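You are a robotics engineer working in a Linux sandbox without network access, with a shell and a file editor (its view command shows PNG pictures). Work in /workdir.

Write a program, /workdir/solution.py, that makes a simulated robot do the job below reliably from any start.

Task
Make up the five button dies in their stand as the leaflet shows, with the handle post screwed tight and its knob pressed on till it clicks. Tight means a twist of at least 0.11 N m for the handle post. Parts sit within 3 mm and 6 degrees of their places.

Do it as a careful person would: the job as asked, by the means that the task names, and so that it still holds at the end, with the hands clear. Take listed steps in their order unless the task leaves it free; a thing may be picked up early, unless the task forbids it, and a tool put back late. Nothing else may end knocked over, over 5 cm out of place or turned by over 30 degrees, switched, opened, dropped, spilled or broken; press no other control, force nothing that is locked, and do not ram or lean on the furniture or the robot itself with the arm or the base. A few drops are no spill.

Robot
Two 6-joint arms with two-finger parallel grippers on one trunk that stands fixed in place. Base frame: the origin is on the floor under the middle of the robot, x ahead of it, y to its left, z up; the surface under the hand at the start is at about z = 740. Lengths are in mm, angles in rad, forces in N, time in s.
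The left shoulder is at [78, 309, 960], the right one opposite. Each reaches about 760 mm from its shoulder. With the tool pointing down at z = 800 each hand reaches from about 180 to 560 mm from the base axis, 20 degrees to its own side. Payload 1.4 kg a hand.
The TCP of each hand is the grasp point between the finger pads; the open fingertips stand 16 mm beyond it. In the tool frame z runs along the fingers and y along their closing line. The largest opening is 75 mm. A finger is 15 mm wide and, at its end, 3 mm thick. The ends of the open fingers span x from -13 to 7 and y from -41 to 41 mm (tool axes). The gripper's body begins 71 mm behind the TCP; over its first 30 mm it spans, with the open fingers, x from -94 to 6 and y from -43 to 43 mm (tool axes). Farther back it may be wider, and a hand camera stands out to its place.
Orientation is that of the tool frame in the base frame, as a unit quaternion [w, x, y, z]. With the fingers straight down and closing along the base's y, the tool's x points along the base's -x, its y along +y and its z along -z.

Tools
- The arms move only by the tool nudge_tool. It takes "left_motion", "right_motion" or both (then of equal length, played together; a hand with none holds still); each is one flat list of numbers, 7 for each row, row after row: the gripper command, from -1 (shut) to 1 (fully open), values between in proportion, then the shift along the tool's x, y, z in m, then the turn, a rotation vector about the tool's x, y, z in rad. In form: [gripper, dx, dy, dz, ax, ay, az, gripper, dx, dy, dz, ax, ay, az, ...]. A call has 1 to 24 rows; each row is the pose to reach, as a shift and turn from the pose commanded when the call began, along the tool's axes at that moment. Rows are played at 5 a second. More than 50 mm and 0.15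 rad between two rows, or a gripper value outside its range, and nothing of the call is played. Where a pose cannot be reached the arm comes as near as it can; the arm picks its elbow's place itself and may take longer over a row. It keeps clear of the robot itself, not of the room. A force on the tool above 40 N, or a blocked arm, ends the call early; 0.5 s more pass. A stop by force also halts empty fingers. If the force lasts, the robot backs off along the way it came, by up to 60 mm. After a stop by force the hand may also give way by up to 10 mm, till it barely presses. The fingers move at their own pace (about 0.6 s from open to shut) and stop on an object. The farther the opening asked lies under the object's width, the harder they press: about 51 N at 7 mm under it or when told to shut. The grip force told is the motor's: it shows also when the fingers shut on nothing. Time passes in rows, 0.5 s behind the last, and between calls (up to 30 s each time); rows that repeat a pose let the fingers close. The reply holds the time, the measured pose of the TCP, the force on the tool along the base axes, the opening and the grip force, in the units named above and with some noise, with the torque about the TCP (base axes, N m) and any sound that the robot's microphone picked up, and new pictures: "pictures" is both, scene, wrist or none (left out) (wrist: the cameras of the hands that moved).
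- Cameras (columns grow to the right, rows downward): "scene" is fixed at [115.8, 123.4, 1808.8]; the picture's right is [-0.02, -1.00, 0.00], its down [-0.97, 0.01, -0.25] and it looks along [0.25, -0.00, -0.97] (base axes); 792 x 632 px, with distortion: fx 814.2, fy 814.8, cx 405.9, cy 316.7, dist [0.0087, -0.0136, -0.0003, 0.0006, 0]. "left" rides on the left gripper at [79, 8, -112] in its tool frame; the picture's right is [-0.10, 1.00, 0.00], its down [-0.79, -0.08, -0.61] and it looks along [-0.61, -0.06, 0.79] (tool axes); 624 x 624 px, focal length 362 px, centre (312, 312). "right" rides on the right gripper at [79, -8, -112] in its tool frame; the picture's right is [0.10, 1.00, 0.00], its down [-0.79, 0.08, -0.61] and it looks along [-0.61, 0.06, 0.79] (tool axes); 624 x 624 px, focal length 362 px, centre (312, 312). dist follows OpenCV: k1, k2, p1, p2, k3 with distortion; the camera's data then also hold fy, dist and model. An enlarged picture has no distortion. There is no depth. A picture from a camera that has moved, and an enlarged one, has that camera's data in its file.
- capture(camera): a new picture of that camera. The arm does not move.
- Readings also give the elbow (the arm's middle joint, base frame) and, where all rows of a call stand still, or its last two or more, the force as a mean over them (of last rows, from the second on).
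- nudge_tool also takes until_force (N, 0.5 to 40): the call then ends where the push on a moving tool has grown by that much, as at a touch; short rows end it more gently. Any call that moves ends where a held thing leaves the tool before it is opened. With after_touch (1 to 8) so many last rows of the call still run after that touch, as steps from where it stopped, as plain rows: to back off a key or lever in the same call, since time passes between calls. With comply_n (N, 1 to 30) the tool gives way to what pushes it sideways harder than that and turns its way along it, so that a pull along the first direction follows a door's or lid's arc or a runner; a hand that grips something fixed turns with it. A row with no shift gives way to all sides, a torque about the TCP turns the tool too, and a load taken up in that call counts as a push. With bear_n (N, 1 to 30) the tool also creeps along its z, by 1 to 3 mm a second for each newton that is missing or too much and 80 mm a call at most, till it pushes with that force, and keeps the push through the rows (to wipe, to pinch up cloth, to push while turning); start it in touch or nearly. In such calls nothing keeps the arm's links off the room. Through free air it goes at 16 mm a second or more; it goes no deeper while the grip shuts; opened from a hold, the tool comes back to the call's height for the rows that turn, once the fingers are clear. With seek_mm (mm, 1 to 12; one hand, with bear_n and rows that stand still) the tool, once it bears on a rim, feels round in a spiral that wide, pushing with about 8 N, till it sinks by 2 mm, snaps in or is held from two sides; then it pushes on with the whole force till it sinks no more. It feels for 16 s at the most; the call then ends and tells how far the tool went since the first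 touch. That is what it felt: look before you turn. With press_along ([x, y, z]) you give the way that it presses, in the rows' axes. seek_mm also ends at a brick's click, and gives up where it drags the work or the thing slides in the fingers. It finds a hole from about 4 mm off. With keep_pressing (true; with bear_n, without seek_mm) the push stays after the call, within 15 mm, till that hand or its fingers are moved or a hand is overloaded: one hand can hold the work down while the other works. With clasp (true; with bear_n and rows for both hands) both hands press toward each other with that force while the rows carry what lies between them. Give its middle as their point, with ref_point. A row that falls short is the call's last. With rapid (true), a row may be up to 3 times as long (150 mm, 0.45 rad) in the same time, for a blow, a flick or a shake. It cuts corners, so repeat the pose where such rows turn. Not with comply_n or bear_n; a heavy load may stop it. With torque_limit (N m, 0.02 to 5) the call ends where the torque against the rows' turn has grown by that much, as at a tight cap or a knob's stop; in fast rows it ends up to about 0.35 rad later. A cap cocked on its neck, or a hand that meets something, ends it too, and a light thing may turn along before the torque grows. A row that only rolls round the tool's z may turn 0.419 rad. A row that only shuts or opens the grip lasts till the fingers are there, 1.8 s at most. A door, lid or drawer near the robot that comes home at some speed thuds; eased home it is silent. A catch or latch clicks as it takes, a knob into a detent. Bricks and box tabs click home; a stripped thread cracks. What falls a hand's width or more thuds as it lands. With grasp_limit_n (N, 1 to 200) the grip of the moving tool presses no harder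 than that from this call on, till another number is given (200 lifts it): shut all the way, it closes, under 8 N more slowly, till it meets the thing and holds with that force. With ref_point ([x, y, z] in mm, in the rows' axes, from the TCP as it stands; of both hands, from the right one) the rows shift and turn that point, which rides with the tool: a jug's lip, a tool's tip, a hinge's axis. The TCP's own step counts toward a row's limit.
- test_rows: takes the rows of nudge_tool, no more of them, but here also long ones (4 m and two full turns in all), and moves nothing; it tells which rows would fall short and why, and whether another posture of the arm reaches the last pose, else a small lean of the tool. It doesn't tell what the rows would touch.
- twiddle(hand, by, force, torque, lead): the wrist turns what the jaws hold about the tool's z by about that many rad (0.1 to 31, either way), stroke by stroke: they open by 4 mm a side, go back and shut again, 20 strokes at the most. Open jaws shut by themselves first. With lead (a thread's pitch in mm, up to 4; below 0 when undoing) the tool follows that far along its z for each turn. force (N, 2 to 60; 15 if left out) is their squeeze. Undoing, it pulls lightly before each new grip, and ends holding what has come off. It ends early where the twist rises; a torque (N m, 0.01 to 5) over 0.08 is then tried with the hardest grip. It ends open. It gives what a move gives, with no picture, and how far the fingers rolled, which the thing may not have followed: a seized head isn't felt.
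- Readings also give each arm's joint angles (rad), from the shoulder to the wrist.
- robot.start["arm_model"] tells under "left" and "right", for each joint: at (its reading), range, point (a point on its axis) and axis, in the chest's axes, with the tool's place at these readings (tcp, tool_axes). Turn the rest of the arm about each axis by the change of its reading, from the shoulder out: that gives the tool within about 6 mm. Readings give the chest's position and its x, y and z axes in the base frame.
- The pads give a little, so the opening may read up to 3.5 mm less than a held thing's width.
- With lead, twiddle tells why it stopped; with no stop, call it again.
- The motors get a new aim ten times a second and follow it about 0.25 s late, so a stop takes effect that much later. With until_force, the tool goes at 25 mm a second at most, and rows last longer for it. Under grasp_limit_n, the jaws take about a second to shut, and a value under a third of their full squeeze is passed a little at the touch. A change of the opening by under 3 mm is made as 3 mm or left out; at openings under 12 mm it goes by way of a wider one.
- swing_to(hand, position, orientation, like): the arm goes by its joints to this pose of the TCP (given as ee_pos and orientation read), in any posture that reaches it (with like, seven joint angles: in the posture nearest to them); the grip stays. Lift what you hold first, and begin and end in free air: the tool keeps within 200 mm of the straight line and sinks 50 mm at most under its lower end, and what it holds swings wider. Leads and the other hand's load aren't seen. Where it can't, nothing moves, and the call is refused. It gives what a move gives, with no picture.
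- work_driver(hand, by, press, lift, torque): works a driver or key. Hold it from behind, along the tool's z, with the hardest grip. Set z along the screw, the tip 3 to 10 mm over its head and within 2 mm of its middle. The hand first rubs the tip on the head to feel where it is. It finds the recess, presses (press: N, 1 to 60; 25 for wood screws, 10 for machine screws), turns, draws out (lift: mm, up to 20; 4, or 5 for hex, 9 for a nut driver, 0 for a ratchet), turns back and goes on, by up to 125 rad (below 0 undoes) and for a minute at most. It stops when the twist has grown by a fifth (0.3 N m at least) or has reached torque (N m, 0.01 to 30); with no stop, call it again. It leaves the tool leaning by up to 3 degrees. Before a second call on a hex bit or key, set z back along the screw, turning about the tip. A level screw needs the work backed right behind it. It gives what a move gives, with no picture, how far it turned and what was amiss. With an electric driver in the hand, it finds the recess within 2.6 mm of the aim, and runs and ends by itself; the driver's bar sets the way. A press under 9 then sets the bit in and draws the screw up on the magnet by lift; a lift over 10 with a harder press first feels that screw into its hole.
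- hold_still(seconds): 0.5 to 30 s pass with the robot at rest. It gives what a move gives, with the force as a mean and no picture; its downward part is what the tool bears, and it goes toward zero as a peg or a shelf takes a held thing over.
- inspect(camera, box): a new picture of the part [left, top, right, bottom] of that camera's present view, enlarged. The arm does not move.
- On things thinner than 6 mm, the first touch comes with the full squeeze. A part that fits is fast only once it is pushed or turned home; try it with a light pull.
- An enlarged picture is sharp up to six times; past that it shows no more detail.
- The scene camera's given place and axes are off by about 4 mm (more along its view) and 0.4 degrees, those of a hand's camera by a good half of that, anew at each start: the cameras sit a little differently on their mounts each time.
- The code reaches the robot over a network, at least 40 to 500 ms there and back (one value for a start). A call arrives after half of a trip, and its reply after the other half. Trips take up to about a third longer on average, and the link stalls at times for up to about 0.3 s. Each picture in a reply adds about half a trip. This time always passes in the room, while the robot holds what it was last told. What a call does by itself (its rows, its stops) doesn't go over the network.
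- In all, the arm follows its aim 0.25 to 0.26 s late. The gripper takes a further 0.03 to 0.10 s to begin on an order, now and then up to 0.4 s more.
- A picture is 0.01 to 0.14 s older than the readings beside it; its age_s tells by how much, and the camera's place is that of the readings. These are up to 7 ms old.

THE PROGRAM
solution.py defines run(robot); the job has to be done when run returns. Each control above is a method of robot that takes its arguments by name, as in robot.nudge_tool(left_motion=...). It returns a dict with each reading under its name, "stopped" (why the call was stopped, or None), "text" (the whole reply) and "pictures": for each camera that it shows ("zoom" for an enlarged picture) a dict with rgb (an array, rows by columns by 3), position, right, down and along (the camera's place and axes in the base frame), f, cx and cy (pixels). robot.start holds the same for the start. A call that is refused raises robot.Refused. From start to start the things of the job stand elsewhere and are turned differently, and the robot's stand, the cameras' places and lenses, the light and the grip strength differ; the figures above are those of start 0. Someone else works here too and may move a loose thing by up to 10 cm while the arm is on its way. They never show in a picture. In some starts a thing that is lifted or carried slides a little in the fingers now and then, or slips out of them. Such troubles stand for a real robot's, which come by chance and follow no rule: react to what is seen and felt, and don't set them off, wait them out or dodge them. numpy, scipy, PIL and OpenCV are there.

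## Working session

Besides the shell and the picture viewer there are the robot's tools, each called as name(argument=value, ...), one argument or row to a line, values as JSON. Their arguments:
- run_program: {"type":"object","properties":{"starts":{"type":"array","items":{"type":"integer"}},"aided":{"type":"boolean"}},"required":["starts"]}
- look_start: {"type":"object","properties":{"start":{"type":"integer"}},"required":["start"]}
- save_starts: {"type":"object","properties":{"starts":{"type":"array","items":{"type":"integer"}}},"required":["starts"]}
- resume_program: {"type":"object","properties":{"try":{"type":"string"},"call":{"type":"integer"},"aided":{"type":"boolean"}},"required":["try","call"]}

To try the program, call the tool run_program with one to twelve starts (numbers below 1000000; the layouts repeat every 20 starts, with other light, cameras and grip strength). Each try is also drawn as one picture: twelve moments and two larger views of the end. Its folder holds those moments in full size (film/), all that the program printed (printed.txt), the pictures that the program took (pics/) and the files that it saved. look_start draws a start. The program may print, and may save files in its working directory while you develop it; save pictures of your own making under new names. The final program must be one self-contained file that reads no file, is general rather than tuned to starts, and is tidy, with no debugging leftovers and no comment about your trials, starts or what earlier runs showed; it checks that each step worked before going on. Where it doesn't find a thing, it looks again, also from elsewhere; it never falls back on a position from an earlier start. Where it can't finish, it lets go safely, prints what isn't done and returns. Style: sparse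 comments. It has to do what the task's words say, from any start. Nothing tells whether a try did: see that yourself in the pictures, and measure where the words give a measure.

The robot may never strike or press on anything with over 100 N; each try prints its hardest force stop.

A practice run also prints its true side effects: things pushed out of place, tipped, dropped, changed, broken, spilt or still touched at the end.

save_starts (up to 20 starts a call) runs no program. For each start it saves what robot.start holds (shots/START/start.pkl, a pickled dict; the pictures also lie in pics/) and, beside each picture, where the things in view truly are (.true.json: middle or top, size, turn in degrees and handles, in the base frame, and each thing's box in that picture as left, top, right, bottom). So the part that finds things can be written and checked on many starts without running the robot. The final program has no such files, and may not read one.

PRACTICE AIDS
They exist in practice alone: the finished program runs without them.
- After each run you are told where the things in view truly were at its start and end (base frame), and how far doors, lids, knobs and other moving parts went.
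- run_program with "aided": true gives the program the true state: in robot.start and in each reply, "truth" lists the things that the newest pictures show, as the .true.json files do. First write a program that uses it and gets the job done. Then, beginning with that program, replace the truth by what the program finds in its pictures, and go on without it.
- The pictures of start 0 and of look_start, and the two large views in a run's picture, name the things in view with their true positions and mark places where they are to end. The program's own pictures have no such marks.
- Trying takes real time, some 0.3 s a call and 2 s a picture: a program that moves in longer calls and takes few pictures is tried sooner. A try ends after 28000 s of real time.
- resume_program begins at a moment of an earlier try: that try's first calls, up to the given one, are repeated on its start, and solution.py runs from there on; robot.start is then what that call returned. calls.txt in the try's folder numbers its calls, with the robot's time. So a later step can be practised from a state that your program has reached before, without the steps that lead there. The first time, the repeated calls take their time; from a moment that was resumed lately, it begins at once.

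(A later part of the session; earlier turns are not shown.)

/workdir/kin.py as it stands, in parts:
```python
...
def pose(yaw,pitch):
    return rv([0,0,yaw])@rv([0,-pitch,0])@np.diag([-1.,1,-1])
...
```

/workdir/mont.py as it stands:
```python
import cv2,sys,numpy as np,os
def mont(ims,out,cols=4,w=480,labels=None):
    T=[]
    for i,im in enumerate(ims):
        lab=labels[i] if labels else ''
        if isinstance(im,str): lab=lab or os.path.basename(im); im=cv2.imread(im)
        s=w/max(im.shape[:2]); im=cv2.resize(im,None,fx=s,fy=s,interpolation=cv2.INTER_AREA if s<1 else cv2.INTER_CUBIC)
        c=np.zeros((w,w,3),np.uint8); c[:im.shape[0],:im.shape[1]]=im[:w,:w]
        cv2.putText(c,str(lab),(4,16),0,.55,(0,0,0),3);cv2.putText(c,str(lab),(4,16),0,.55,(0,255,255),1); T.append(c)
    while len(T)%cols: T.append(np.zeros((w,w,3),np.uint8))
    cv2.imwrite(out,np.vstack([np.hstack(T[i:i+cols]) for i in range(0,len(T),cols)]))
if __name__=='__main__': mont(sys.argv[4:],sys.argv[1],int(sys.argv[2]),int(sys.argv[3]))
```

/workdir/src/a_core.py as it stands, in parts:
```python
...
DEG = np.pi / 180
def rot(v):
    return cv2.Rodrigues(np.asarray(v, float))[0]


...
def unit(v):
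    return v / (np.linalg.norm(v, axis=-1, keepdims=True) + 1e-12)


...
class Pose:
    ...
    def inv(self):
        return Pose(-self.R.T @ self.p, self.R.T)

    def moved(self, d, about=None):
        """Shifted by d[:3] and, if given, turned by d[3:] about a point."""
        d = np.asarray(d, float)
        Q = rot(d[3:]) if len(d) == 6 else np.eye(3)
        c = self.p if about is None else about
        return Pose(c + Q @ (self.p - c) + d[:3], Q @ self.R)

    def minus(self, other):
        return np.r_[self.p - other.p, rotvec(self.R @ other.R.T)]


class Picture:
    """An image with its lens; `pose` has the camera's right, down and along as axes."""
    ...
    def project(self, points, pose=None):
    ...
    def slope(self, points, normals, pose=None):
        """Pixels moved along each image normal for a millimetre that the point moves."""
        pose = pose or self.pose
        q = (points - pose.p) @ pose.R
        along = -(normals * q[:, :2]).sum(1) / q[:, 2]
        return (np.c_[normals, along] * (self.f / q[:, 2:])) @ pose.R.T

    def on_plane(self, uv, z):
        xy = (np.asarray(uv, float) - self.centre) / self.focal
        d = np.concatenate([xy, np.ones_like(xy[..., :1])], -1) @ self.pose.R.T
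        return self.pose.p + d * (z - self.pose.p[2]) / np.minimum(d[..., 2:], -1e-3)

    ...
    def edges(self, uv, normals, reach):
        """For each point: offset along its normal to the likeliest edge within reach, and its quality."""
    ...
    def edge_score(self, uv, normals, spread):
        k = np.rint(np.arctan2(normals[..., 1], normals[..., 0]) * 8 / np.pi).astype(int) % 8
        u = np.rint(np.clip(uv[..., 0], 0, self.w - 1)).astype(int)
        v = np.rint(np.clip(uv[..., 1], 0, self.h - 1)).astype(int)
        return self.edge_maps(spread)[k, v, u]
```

View /workdir/v/a.png

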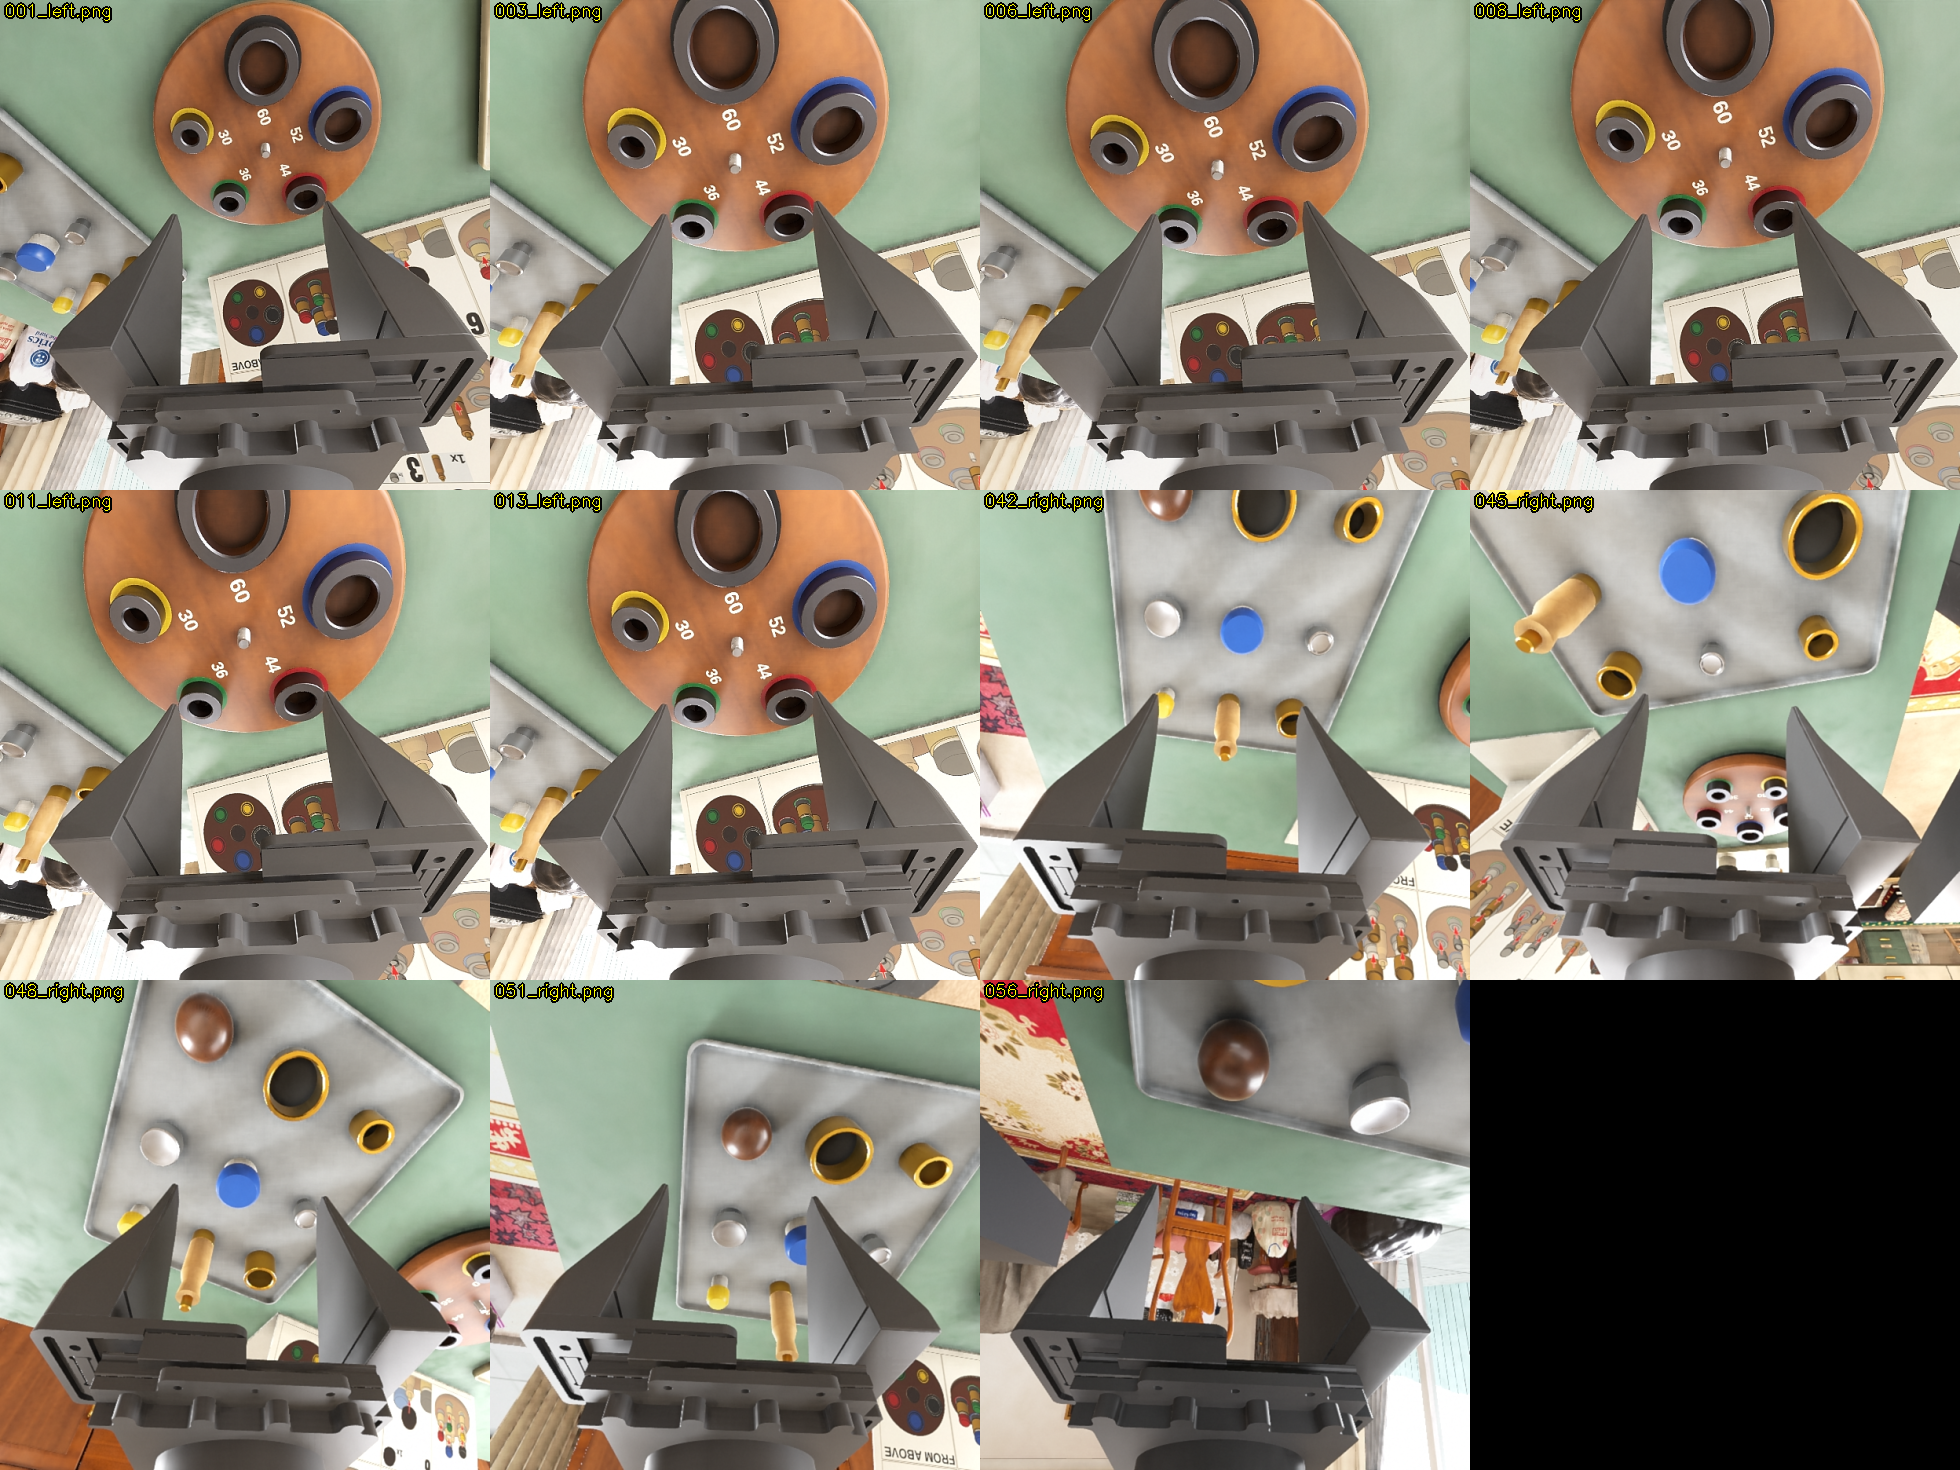

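View /workdir/shots/8/pics/000_scene.png

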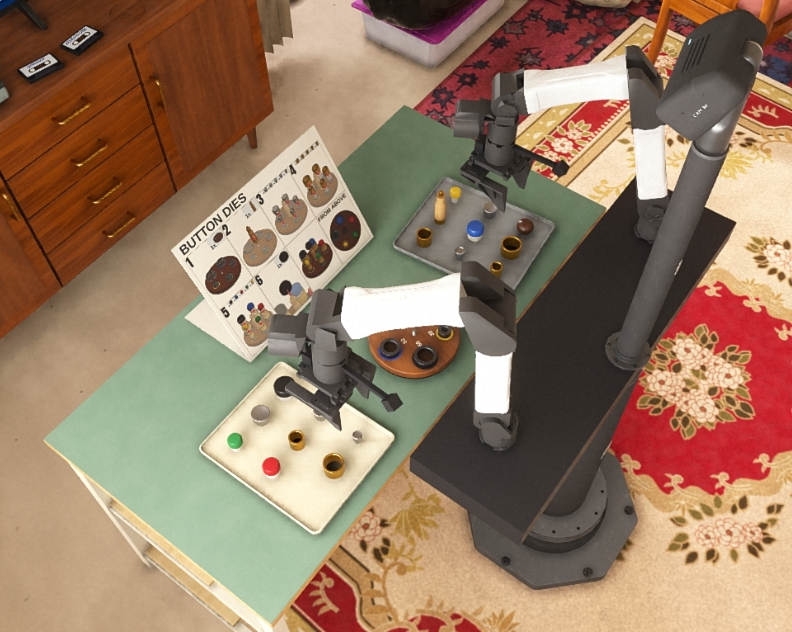

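View /workdir/shots/1/pics/000_scene.png

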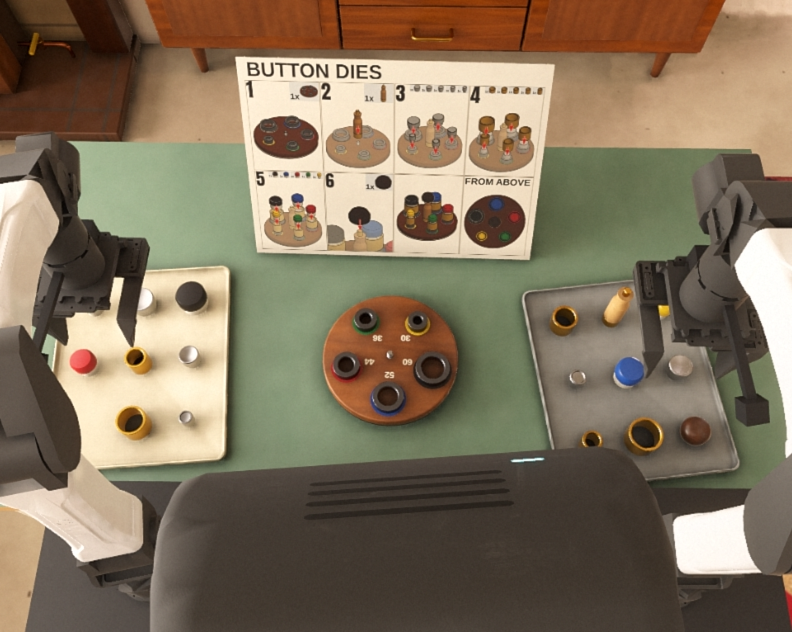

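View /workdir/shots/2/pics/000_scene.png

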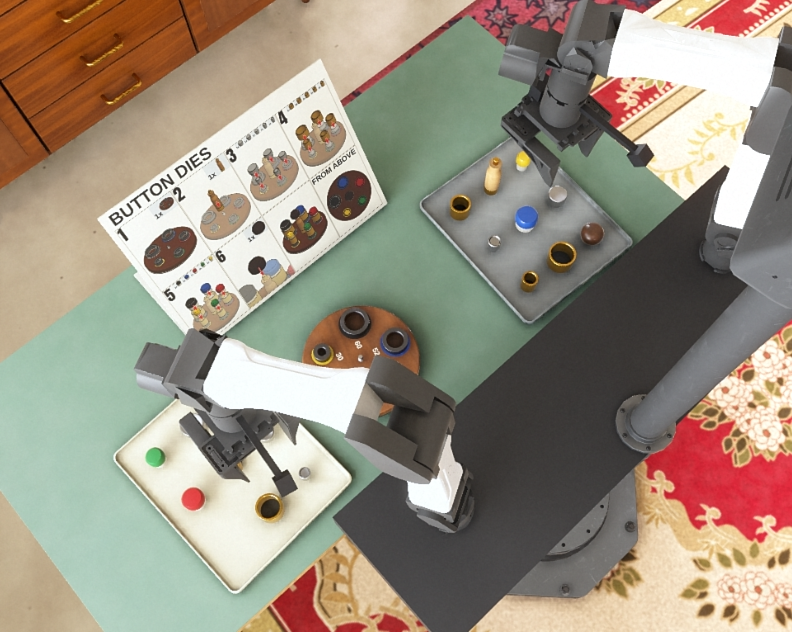

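```bash
cd /workdir && cat > m1.py <<'E'
exec(open('src/a_core.py').read())
import pickle
from scipy.optimize import least_squares
np.set_printoptions(suppress=True,linewidth=200,precision=1)
def sc(i): return Picture(pickle.load(open(f'shots/{i}/start.pkl','rb'))['pictures']['scene'])
obs={8:[(171,250),(314,126),(372,238),(252,362)],1:[(236,57),(555,65),(530,260),(258,252)],2:[(98,218),(321,59),(386,205)]}
for i,o in obs.items():
    p=sc(i)
    def f(x):
        W,H,l=x[3:]; P=np.array([[H*np.sin(l),W/2,H*np.cos(l)],[H*np.sin(l),-W/2,H*np.cos(l)],[0,-W/2,0],[0,W/2,0]])[:len(o)]
        return np.r_[(p.project(Pose([x[0],x[1],742],rot([0,0,x[2]]))(P))-o).ravel(),(W-390)*.02]
    r=least_squares(f,[550,100,0,390,270,.3]); print(i,r.x[:2],r.x[2]/DEG,r.x[3:5],r.x[5]/DEG,r.fun)
for z in (880,890,900,910):
    print(z,sc(8).on_plane([(410,462),(521,536),(734,223),(411,473)],z).tolist().__repr__()[:0],sc(8).on_plane([(410,462),(521,536),(734,223)],z)[:,:2].ravel(),sc(2).on_plane([(334,518),(728,166)],z)[:,:2].ravel(),sc(0).on_plane([(140,490),(700,485)],z)[:,:2].ravel())
print(sc(8).project(np.array([[160,430,z] for z in (900,880,870,860,850)],float)))
st=pickle.load(open('shots/0/start.pkl','rb')); print(st.keys()); print(st['arm_model']); print(st['text'])
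E
python3 m1.py
```

```text
8 [595.7 194.7] 0.15329603074621953 [418.6 302.6] 29.571193208401553 [ 1.  -0.2 -0.9 -0.1  0.8 -0.1 -1.   0.3  0.6]
1 [544.   30.8] -1.2243504920700798 [421.4 301.9] 29.6887020552132 [ 0.1  0.   0.2 -0.  -0.2 -0.1 -0.1  0.1  0.6]
2 [535.8 205.7] -0.83102469494083 [414.6 305.1] 28.077079903976568 [ 0.  -0.  -0.  -0.  -0.   0.   0.5]
880  [ 155.4  441.8  -74.6  440.1  -72.9 -416.9] [ 156.4  434.2  147.4 -414.2] [ 157.8  419.1  153.6 -206.6]
890  [ 152.7  445.6  -75.7  443.9  -74.  -406.9] [ 154.8  434.6  145.8 -406.9] [ 157.3  415.9  153.2 -203.1]
900  [ 150.   449.4  -76.8  447.7  -75.1 -397. ] [ 153.1  435.   144.3 -399.6] [ 156.9  412.8  152.8 -199.5]
910  [ 147.3  453.2  -77.8  451.5  -76.2 -387.1] [ 151.5  435.4  142.7 -392.3] [ 156.4  409.6  152.4 -196. ]
[[411.9 450.8]
 [411.9 455.7]
 [411.8 458.2]
 [411.8 460.6]
 [411.8 463. ]]
dict_keys(['stopped', 'text', 'time_s', 'left_ee_pos', 'left_orientation', 'left_wrist_force', 'left_torque', 'left_finger_gap', 'left_gripper_force', 'left_joint angles', 'left_elbow', 'right_ee_pos', 'right_orientation', 'right_wrist_force', 'right_torque', 'right_finger_gap', 'right_gripper_force', 'right_joint angles', 'right_elbow', 'chest position', 'chest axes', 'pictures', 'arm_model'])
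{'left': {'at': [-0.48258, 0.10228, 0.0, 1.77657, 1.25978, 1.58895, -0.47909], 'range': [[-2.58309, 3.01942], [-1.53589, 2.05949], [0.0, 0.0], [0.03491, 3.05433], [-1.53589, 1.53589], [0.03491, 3.10669], [-2.05949, 2.05949]], 'point': [[60.0, 300.0, -40.9], [77.7, 309.3, 0.0], [77.7, 309.3, 0.0], [101.6, 321.8, 262.6], [324.5, 438.6, 245.5], [359.7, 457.0, 171.7], [324.5, 439.3, 136.2]], 'axis': [[0.0, 0.0, -1.0], [-0.4641, 0.8858, 0.0], [0.0, 0.0, 0.0], [-0.4641, 0.8858, 0.0], [-0.4641, 0.8858, 0.0], [0.8858, 0.4641, 0.0031], [0.0057, -0.0175, 0.9998]], 'slides': [False, False, False, False, False, False, False], 'tcp': [279.8, 441.5, 5.5], 'tool_axes': [[-1.0, -0.0036, 0.0056], [-0.0035, 0.9998, 0.0175], [-0.0057, 0.0175, -0.9998]]}, 'right': {'at': [0.26826, 0.2152, 0.0, 1.63817, 1.28142, 1.56347, 0.2693], 'range': [[-2.58309, 3.01942], [-1.53589, 2.05949], [0.0, 0.0], [0.03491, 3.05433], [-1.53589, 1.53589], [0.03491, 3.10669], [-2.05949, 2.05949]], 'point': [[60.0, -300.0, -40.9], [79.3, -294.7, 0.0], [79.3, -294.7, 0.0], [133.6, -279.7, 257.9], [376.6, -212.9, 247.2], [415.2, -202.3, 173.5], [377.3, -212.5, 137.9]], 'axis': [[0.0, 0.0, 1.0], [-0.2651, 0.9642, 0.0], [0.0, 0.0, 0.0], [-0.2651, 0.9642, 0.0], [-0.2651, 0.9642, 0.0], [-0.9642, -0.2651, -0.0069], [0.0047, 0.0089, -1.0]], 'slides': [False, False, False, False, False, False, False], 'tcp': [333.9, -211.3, 6.7], 'tool_axes': [[-1.0, 0.0009, -0.0047], [0.0008, 1.0, 0.0089], [0.0047, 0.0089, -1.0]]}}
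time_s: 0.0
left_ee_pos: [279.9, 441.3, 965.5]
left_orientation: [-0.003, -0.002, 1.0, 0.009]
left_wrist_force: [0.0, 0.0, 0.3]
left_torque: [0.03, 0.02, 0.02]
left_finger_gap: 75.0
left_gripper_force: 0.0
left_joint angles: [-0.483, 0.103, 0.0, 1.777, 1.26, 1.588, -0.48]
left_elbow: [101.9, 322.1, 1223.2]
right_ee_pos: [333.8, -211.2, 966.7]
right_orientation: [0.003, 0.001, 1.0, 0.004]
right_wrist_force: [0.9, -0.6, -0.3]
right_torque: [-0.01, 0.01, 0.01]
right_finger_gap: 75.0
right_gripper_force: 0.1
right_joint angles: [0.269, 0.215, 0.0, 1.639, 1.281, 1.564, 0.269]
right_elbow: [133.8, -280.0, 1217.8]
chest position: [0.2, -0.0, 959.9]
chest axes: [[1.0, -0.0004, 0.0], [0.0004, 1.0, 0.0], [0.0, 0.0, 1.0]]
```

```bash
cd /workdir && python3 -c "
import cv2,numpy as np
from mont import mont
a=cv2.imread('runs/006_start11/pics/003_left.png'); b=cv2.imread('runs/006_start11/pics/051_right.png')
def g(im): 
    im=im[230:560,20:620]; im=(255*(im/255.)**.7).astype(np.uint8); return cv2.resize(im,None,fx=3,fy=3,interpolation=cv2.INTER_CUBIC)
cv2.imwrite('v/a.png',np.vstack([g(a),g(b)]))
import pickle
L=pickle.load(open('runs/004_start0/log.pkl','rb')); print(type(L[0]), L[0].keys() if isinstance(L[0],dict) else len(L[0]))
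"; python3 mont.py v/b.png 4 490 runs/004_start0/pics/0{02,03,47,48,50,51,52,53}_left.png
```

```text
<class 'tuple'> 4
```

View /workdir/v/a.png

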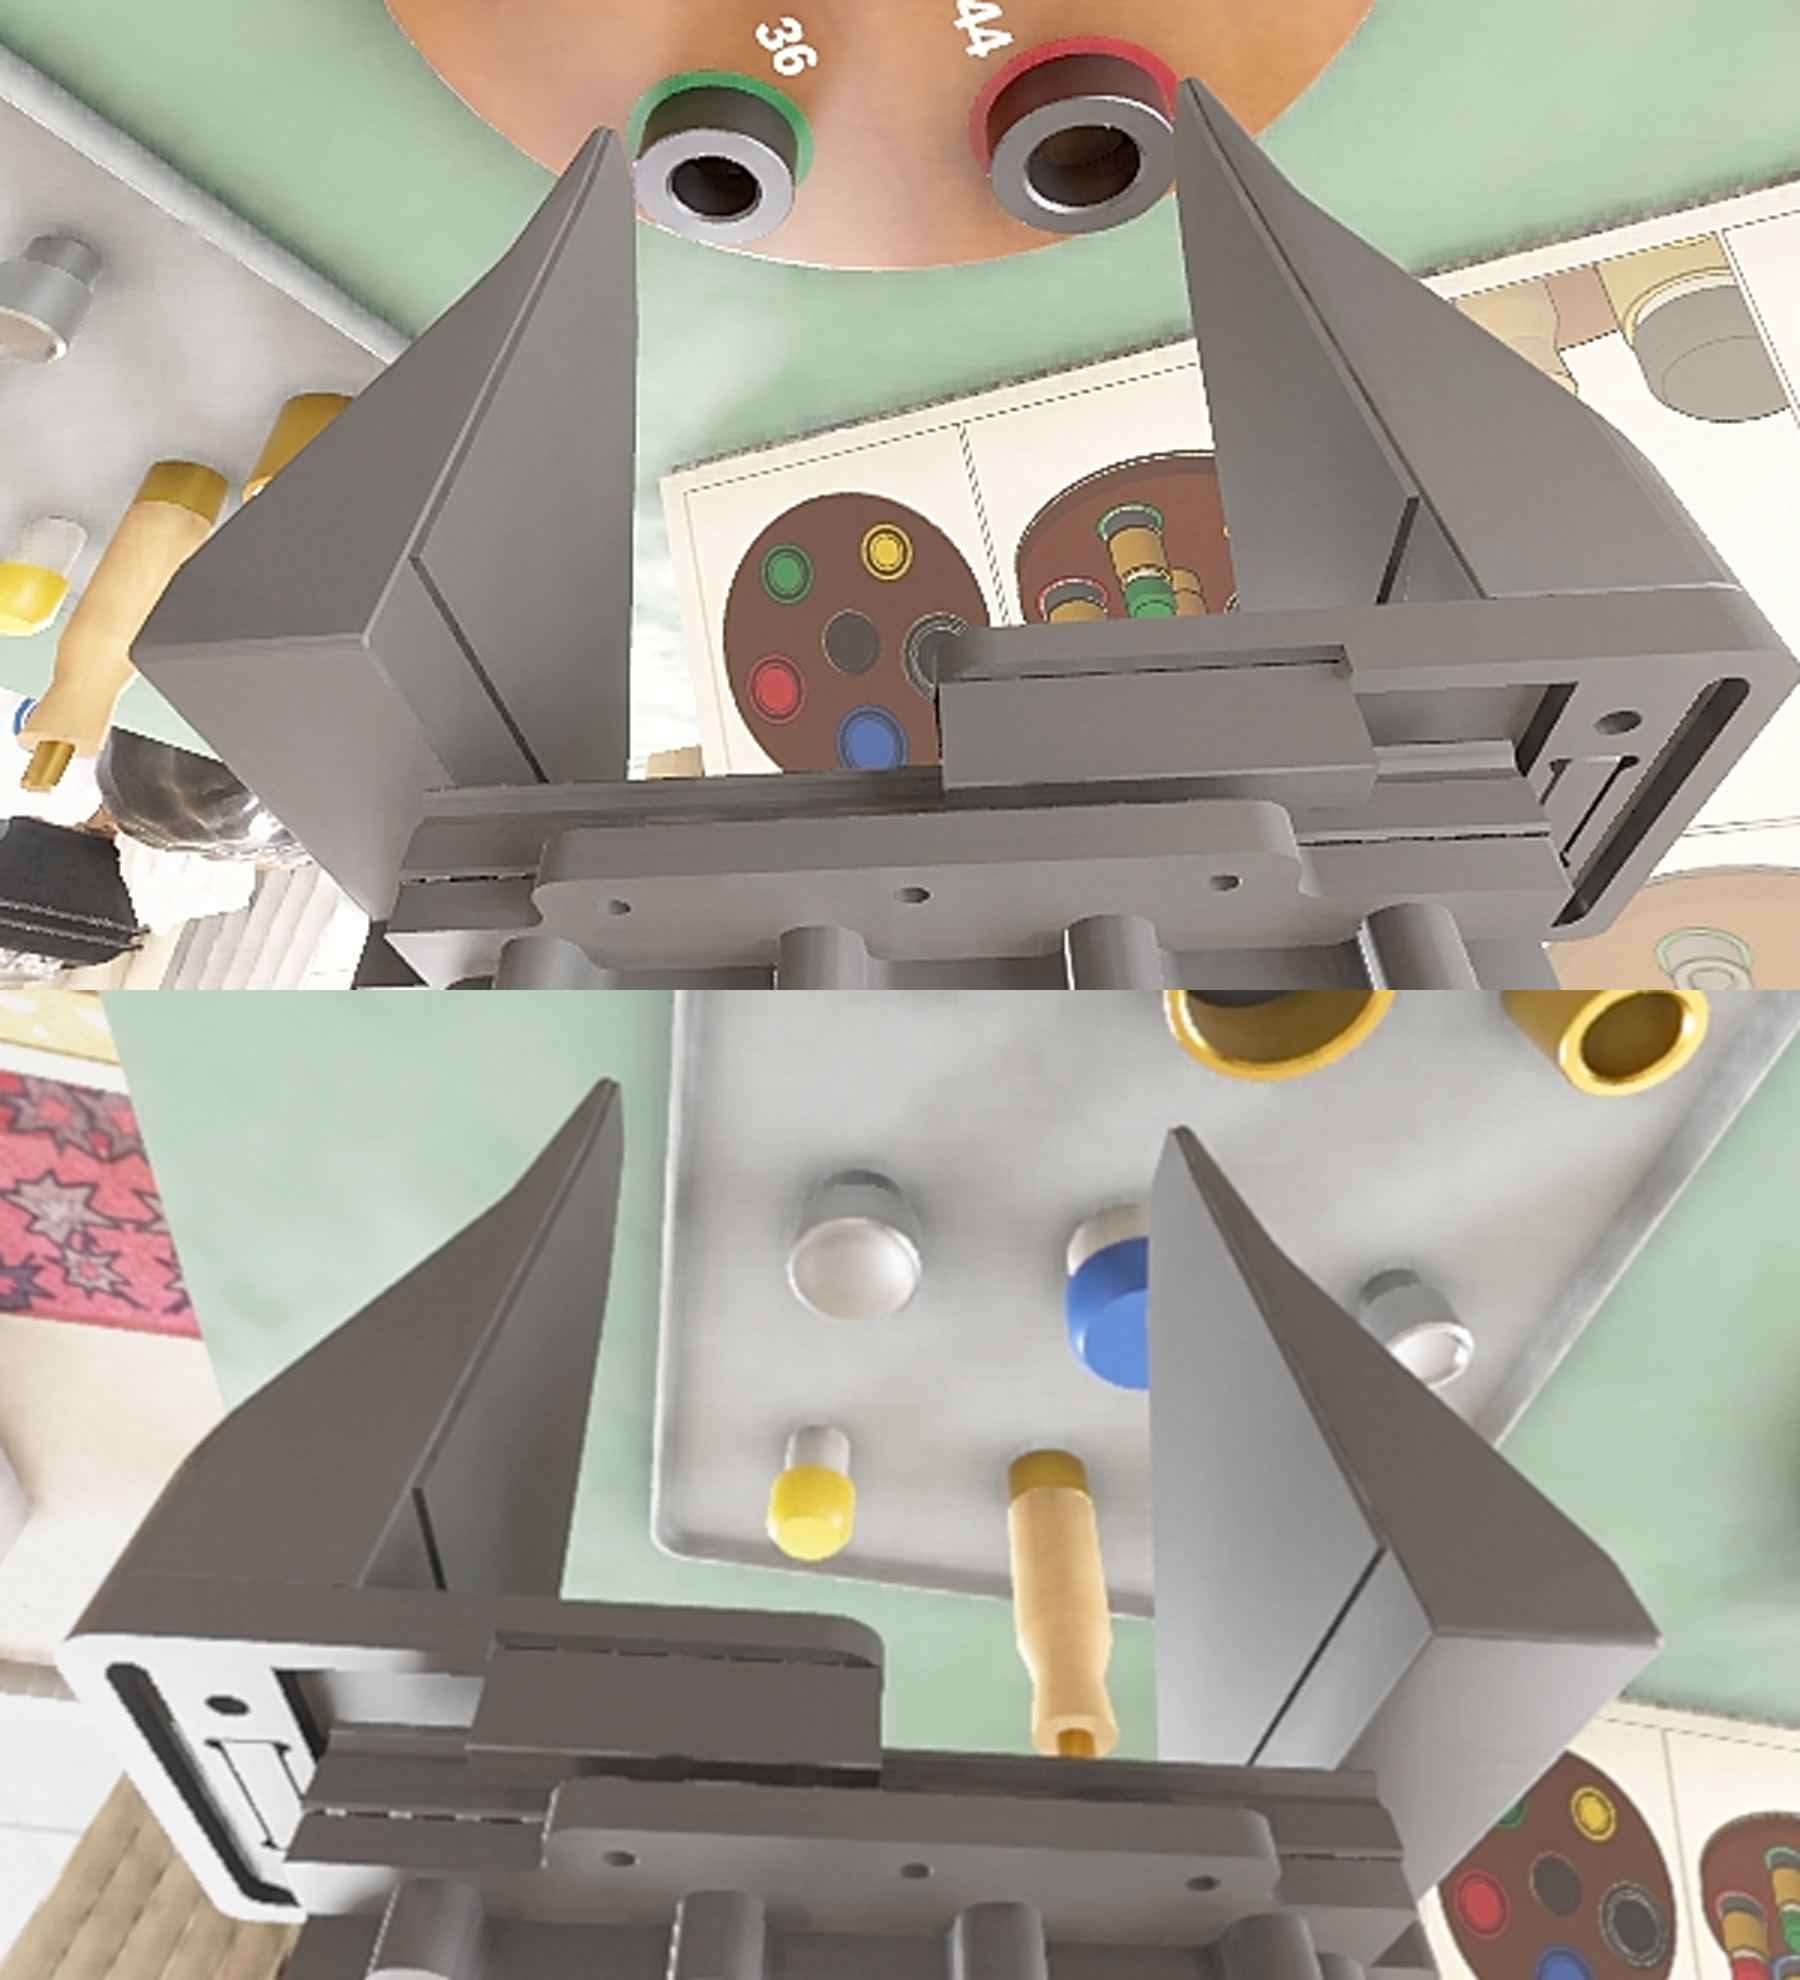

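View /workdir/v/b.png

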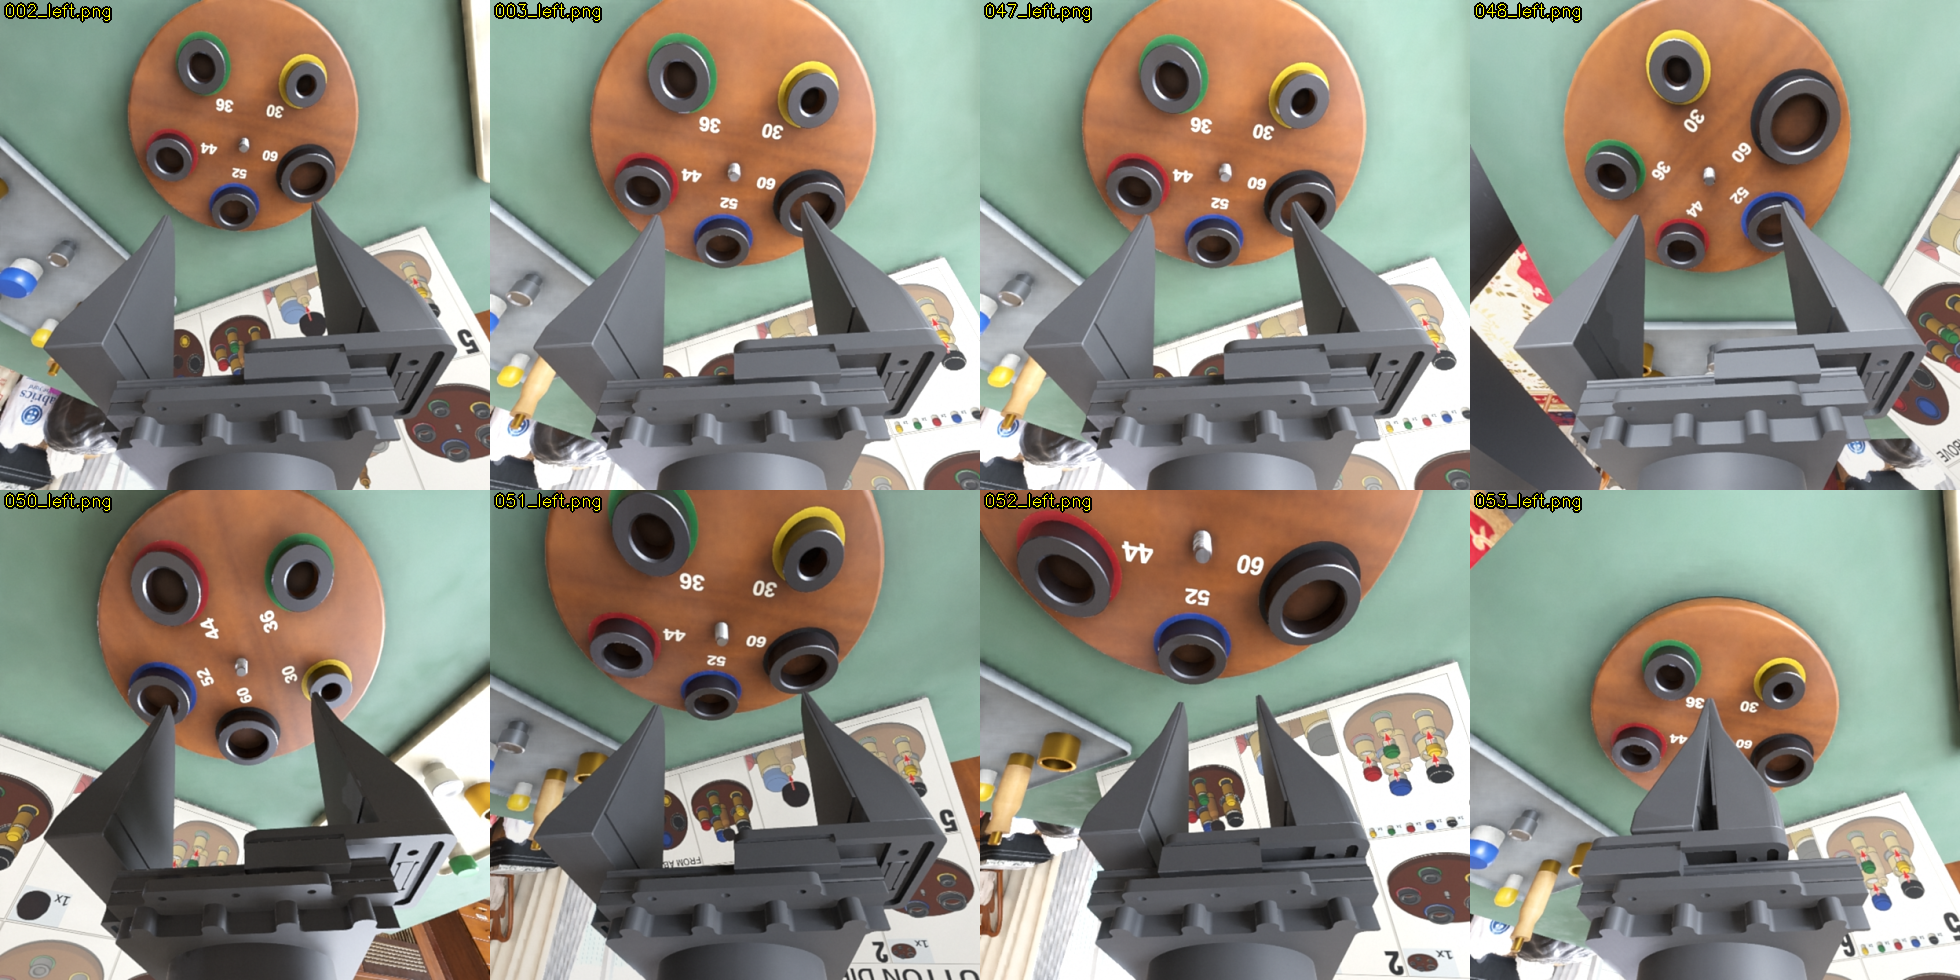

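```bash
cd /workdir && cat > m2.py <<'E'
exec(open('src/a_core.py').read())
import pickle
from mont import mont
np.set_printoptions(suppress=True,linewidth=200,precision=2)
V=np.array([(6,24,-52),(5,7.5,-10.5),(5.5,2,17),(5.5,0,17),(2,0,16),(-9.8,.5,4.6),(-28.7,1.3,-21),(-45,2,-44)],float)
def tool(r,s):
    q=r[s+'_orientation']; return Pose(r[s+'_ee_pos'],Rotation.from_quat([q[1],q[2],q[3],q[0]]).as_matrix())
D=[]
for i in range(20):
    st=pickle.load(open(f'shots/{i}/start.pkl','rb'))
    for s in ('left','right'):
        p=Picture(st['pictures'][s]); p.pose=tool(st,s).inv()@p.pose; D.append([s,p,st[s+'_finger_gap'],p.pose])
print(np.array([d[1].pose.p for d in D[::2]]).std(0),D[0][1].pose.p,D[1][1].pose.p)
def feat(V,gap):
    P=[];T=[];B=[]
    for sg in (1,-1):
        W=(V+[0,gap/2,0])*[1,sg,1]
        for k in range(len(V)-1):
            n=max(2,int(np.linalg.norm(W[k+1]-W[k])/1.0))
            for t in (np.arange(n)+.5)/n:
                if k==len(V)-2 and t>.5: continue
                P.append(W[k]*(1-t)+W[k+1]*t);T.append(unit(W[k+1]-W[k])); b=np.zeros((len(V),3)); b[k]=(1-t); b[k+1]=t; B.append(b*[1,sg,1])
    return np.array(P),np.array(T),np.array(B)
def un(p,cam,P,T):
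    uv=p.project(P,cam); t=unit(p.project(P+.1*T,cam)-uv); return uv,np.c_[t[:,1],-t[:,0]]
for d in D:
    s,p,gap,cam=d; P,T,B=feat(V,gap); best=(-1,)
    for g in itertools.product(np.arange(-6,6.1,1),np.arange(-6,6.1,1),(-4,-2,0,2,4)):
        c=cam.moved(cam.R@g); uv,n=un(p,c,P[::3],T[::3]); sc=p.edge_score(uv,n,3).mean()-.001*np.dot(g,g)
        if sc>best[0]: best=(sc,c)
    d[3]=best[1]; p.cache={}
V0=V.copy(); n0=V.size
for it,w in enumerate([5,4,4,3,3,2,2,2,2]):
    N=n0+6*len(D); H=np.zeros((N,N)); b=np.zeros(N); E=[]
    for i,(s,p,gap,cam) in enumerate(D):
        P,T,B=feat(V,gap); uv,n=un(p,cam,P,T); r,q=p.edges(uv,n,w); G=p.slope(P,n,cam); J=np.zeros((len(r),N))
        J[:,:n0]=(B*G[:,None]).reshape(len(r),-1); J[:,n0+6*i:n0+6*i+6]=-np.c_[G,np.cross(P-cam.p,G)]
        wt=q/(1+(r/(w/3))**2)*1.; H+=J.T@(J*wt[:,None]); b+=J.T@(wt*r); E.append(np.average(np.abs(r),weights=wt)); p.cache={}
    sv=np.full(V.shape,1.5); sv[3,1]=sv[4,1]=.05
    pr=np.r_[1/sv.ravel()**2,np.tile([1/2.**2]*3+[1/(.2*DEG)**2]*3,len(D))]
    x0=np.r_[(V0-V).ravel(),np.concatenate([d[1].pose.minus(d[3]) for d in D])]
    x=np.linalg.solve(H+np.diag(pr),b+pr*x0); V+=x[:n0].reshape(-1,3)
    for i,d in enumerate(D): d[3]=d[3].moved(x[n0+6*i:n0+6*i+6])
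    print(it,np.mean(E),np.max(E))
print(V); O=np.array([d[3].minus(d[1].pose) for d in D]); O[:,3:]/=DEG; print(O[:10],O[::2].mean(0),O[1::2].mean(0),O.std(0))
ims=[]
for s,p,gap,cam in D[:6]:
    im=cv2.resize(p.rgb[230:480,50:600,::-1].astype(np.uint8),None,fx=2,fy=2,interpolation=cv2.INTER_CUBIC)
    for u in p.project(feat(V,gap)[0][::2],cam): cv2.circle(im,tuple(np.rint(((u-[50,230]+.5)*2-.5)*16).astype(int)),18,(255,0,255),-1,cv2.LINE_AA,4)
    ims.append(im)
cv2.imwrite('v/a.png',np.vstack([np.hstack(ims[i:i+2]) for i in (0,2,4)]))
E
OPENBLAS_NUM_THREADS=1 python3 m2.py
```

```text
[0.17 0.18 0.17] [  80.04    8.42 -111.09] [  79.31   -8.56 -112.15]
0 1.0731857521152541 1.5851494811428621
1 0.27619685544588635 0.49634164931510194
2 0.21218601172463916 0.2751265127880103
3 0.1963051199581312 0.26732388261496437
4 0.19812770312843261 0.26988026397997755
5 0.17366200771848028 0.2311365457290434
6 0.16946153441807285 0.22704022547995983
7 0.16726556214302865 0.22526539748584354
8 0.164384390518343 0.22265422732285622
[[  8.19  22.33 -52.62]
 [  7.49   6.71 -13.3 ]
 [  7.17   2.08  13.99]
 [  6.01   0.01  14.6 ]
 [ -0.83  -0.02  15.45]
 [ -8.52  -0.5    8.97]
 [-30.05   0.58 -15.06]
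 [-49.45   1.56 -40.6 ]]
[[ 1.46  1.87 -2.62 -0.12  0.    0.14]
 [ 1.02  0.45  1.29 -0.    0.02 -0.03]
 [ 2.84  0.06 -2.83 -0.1   0.03  0.06]
 [-1.62  1.54  1.58 -0.06  0.04  0.04]
 [-1.64 -2.64  1.37  0.14  0.16  0.09]
 [-1.7   1.49  5.88  0.1  -0.02  0.08]
 [ 1.01  0.2   0.39  0.07 -0.01 -0.04]
 [-0.33  1.22 -0.74 -0.07 -0.3   0.12]
 [ 0.62  0.95 -1.75  0.04 -0.09 -0.  ]
 [ 4.34  0.85 -3.1  -0.12  0.    0.01]] [-0.14 -0.34 -0.76  0.01  0.03  0.05] [ 0.18  0.76  0.37 -0.01 -0.04 -0.01] [1.85 1.43 2.35 0.11 0.11 0.08]
```

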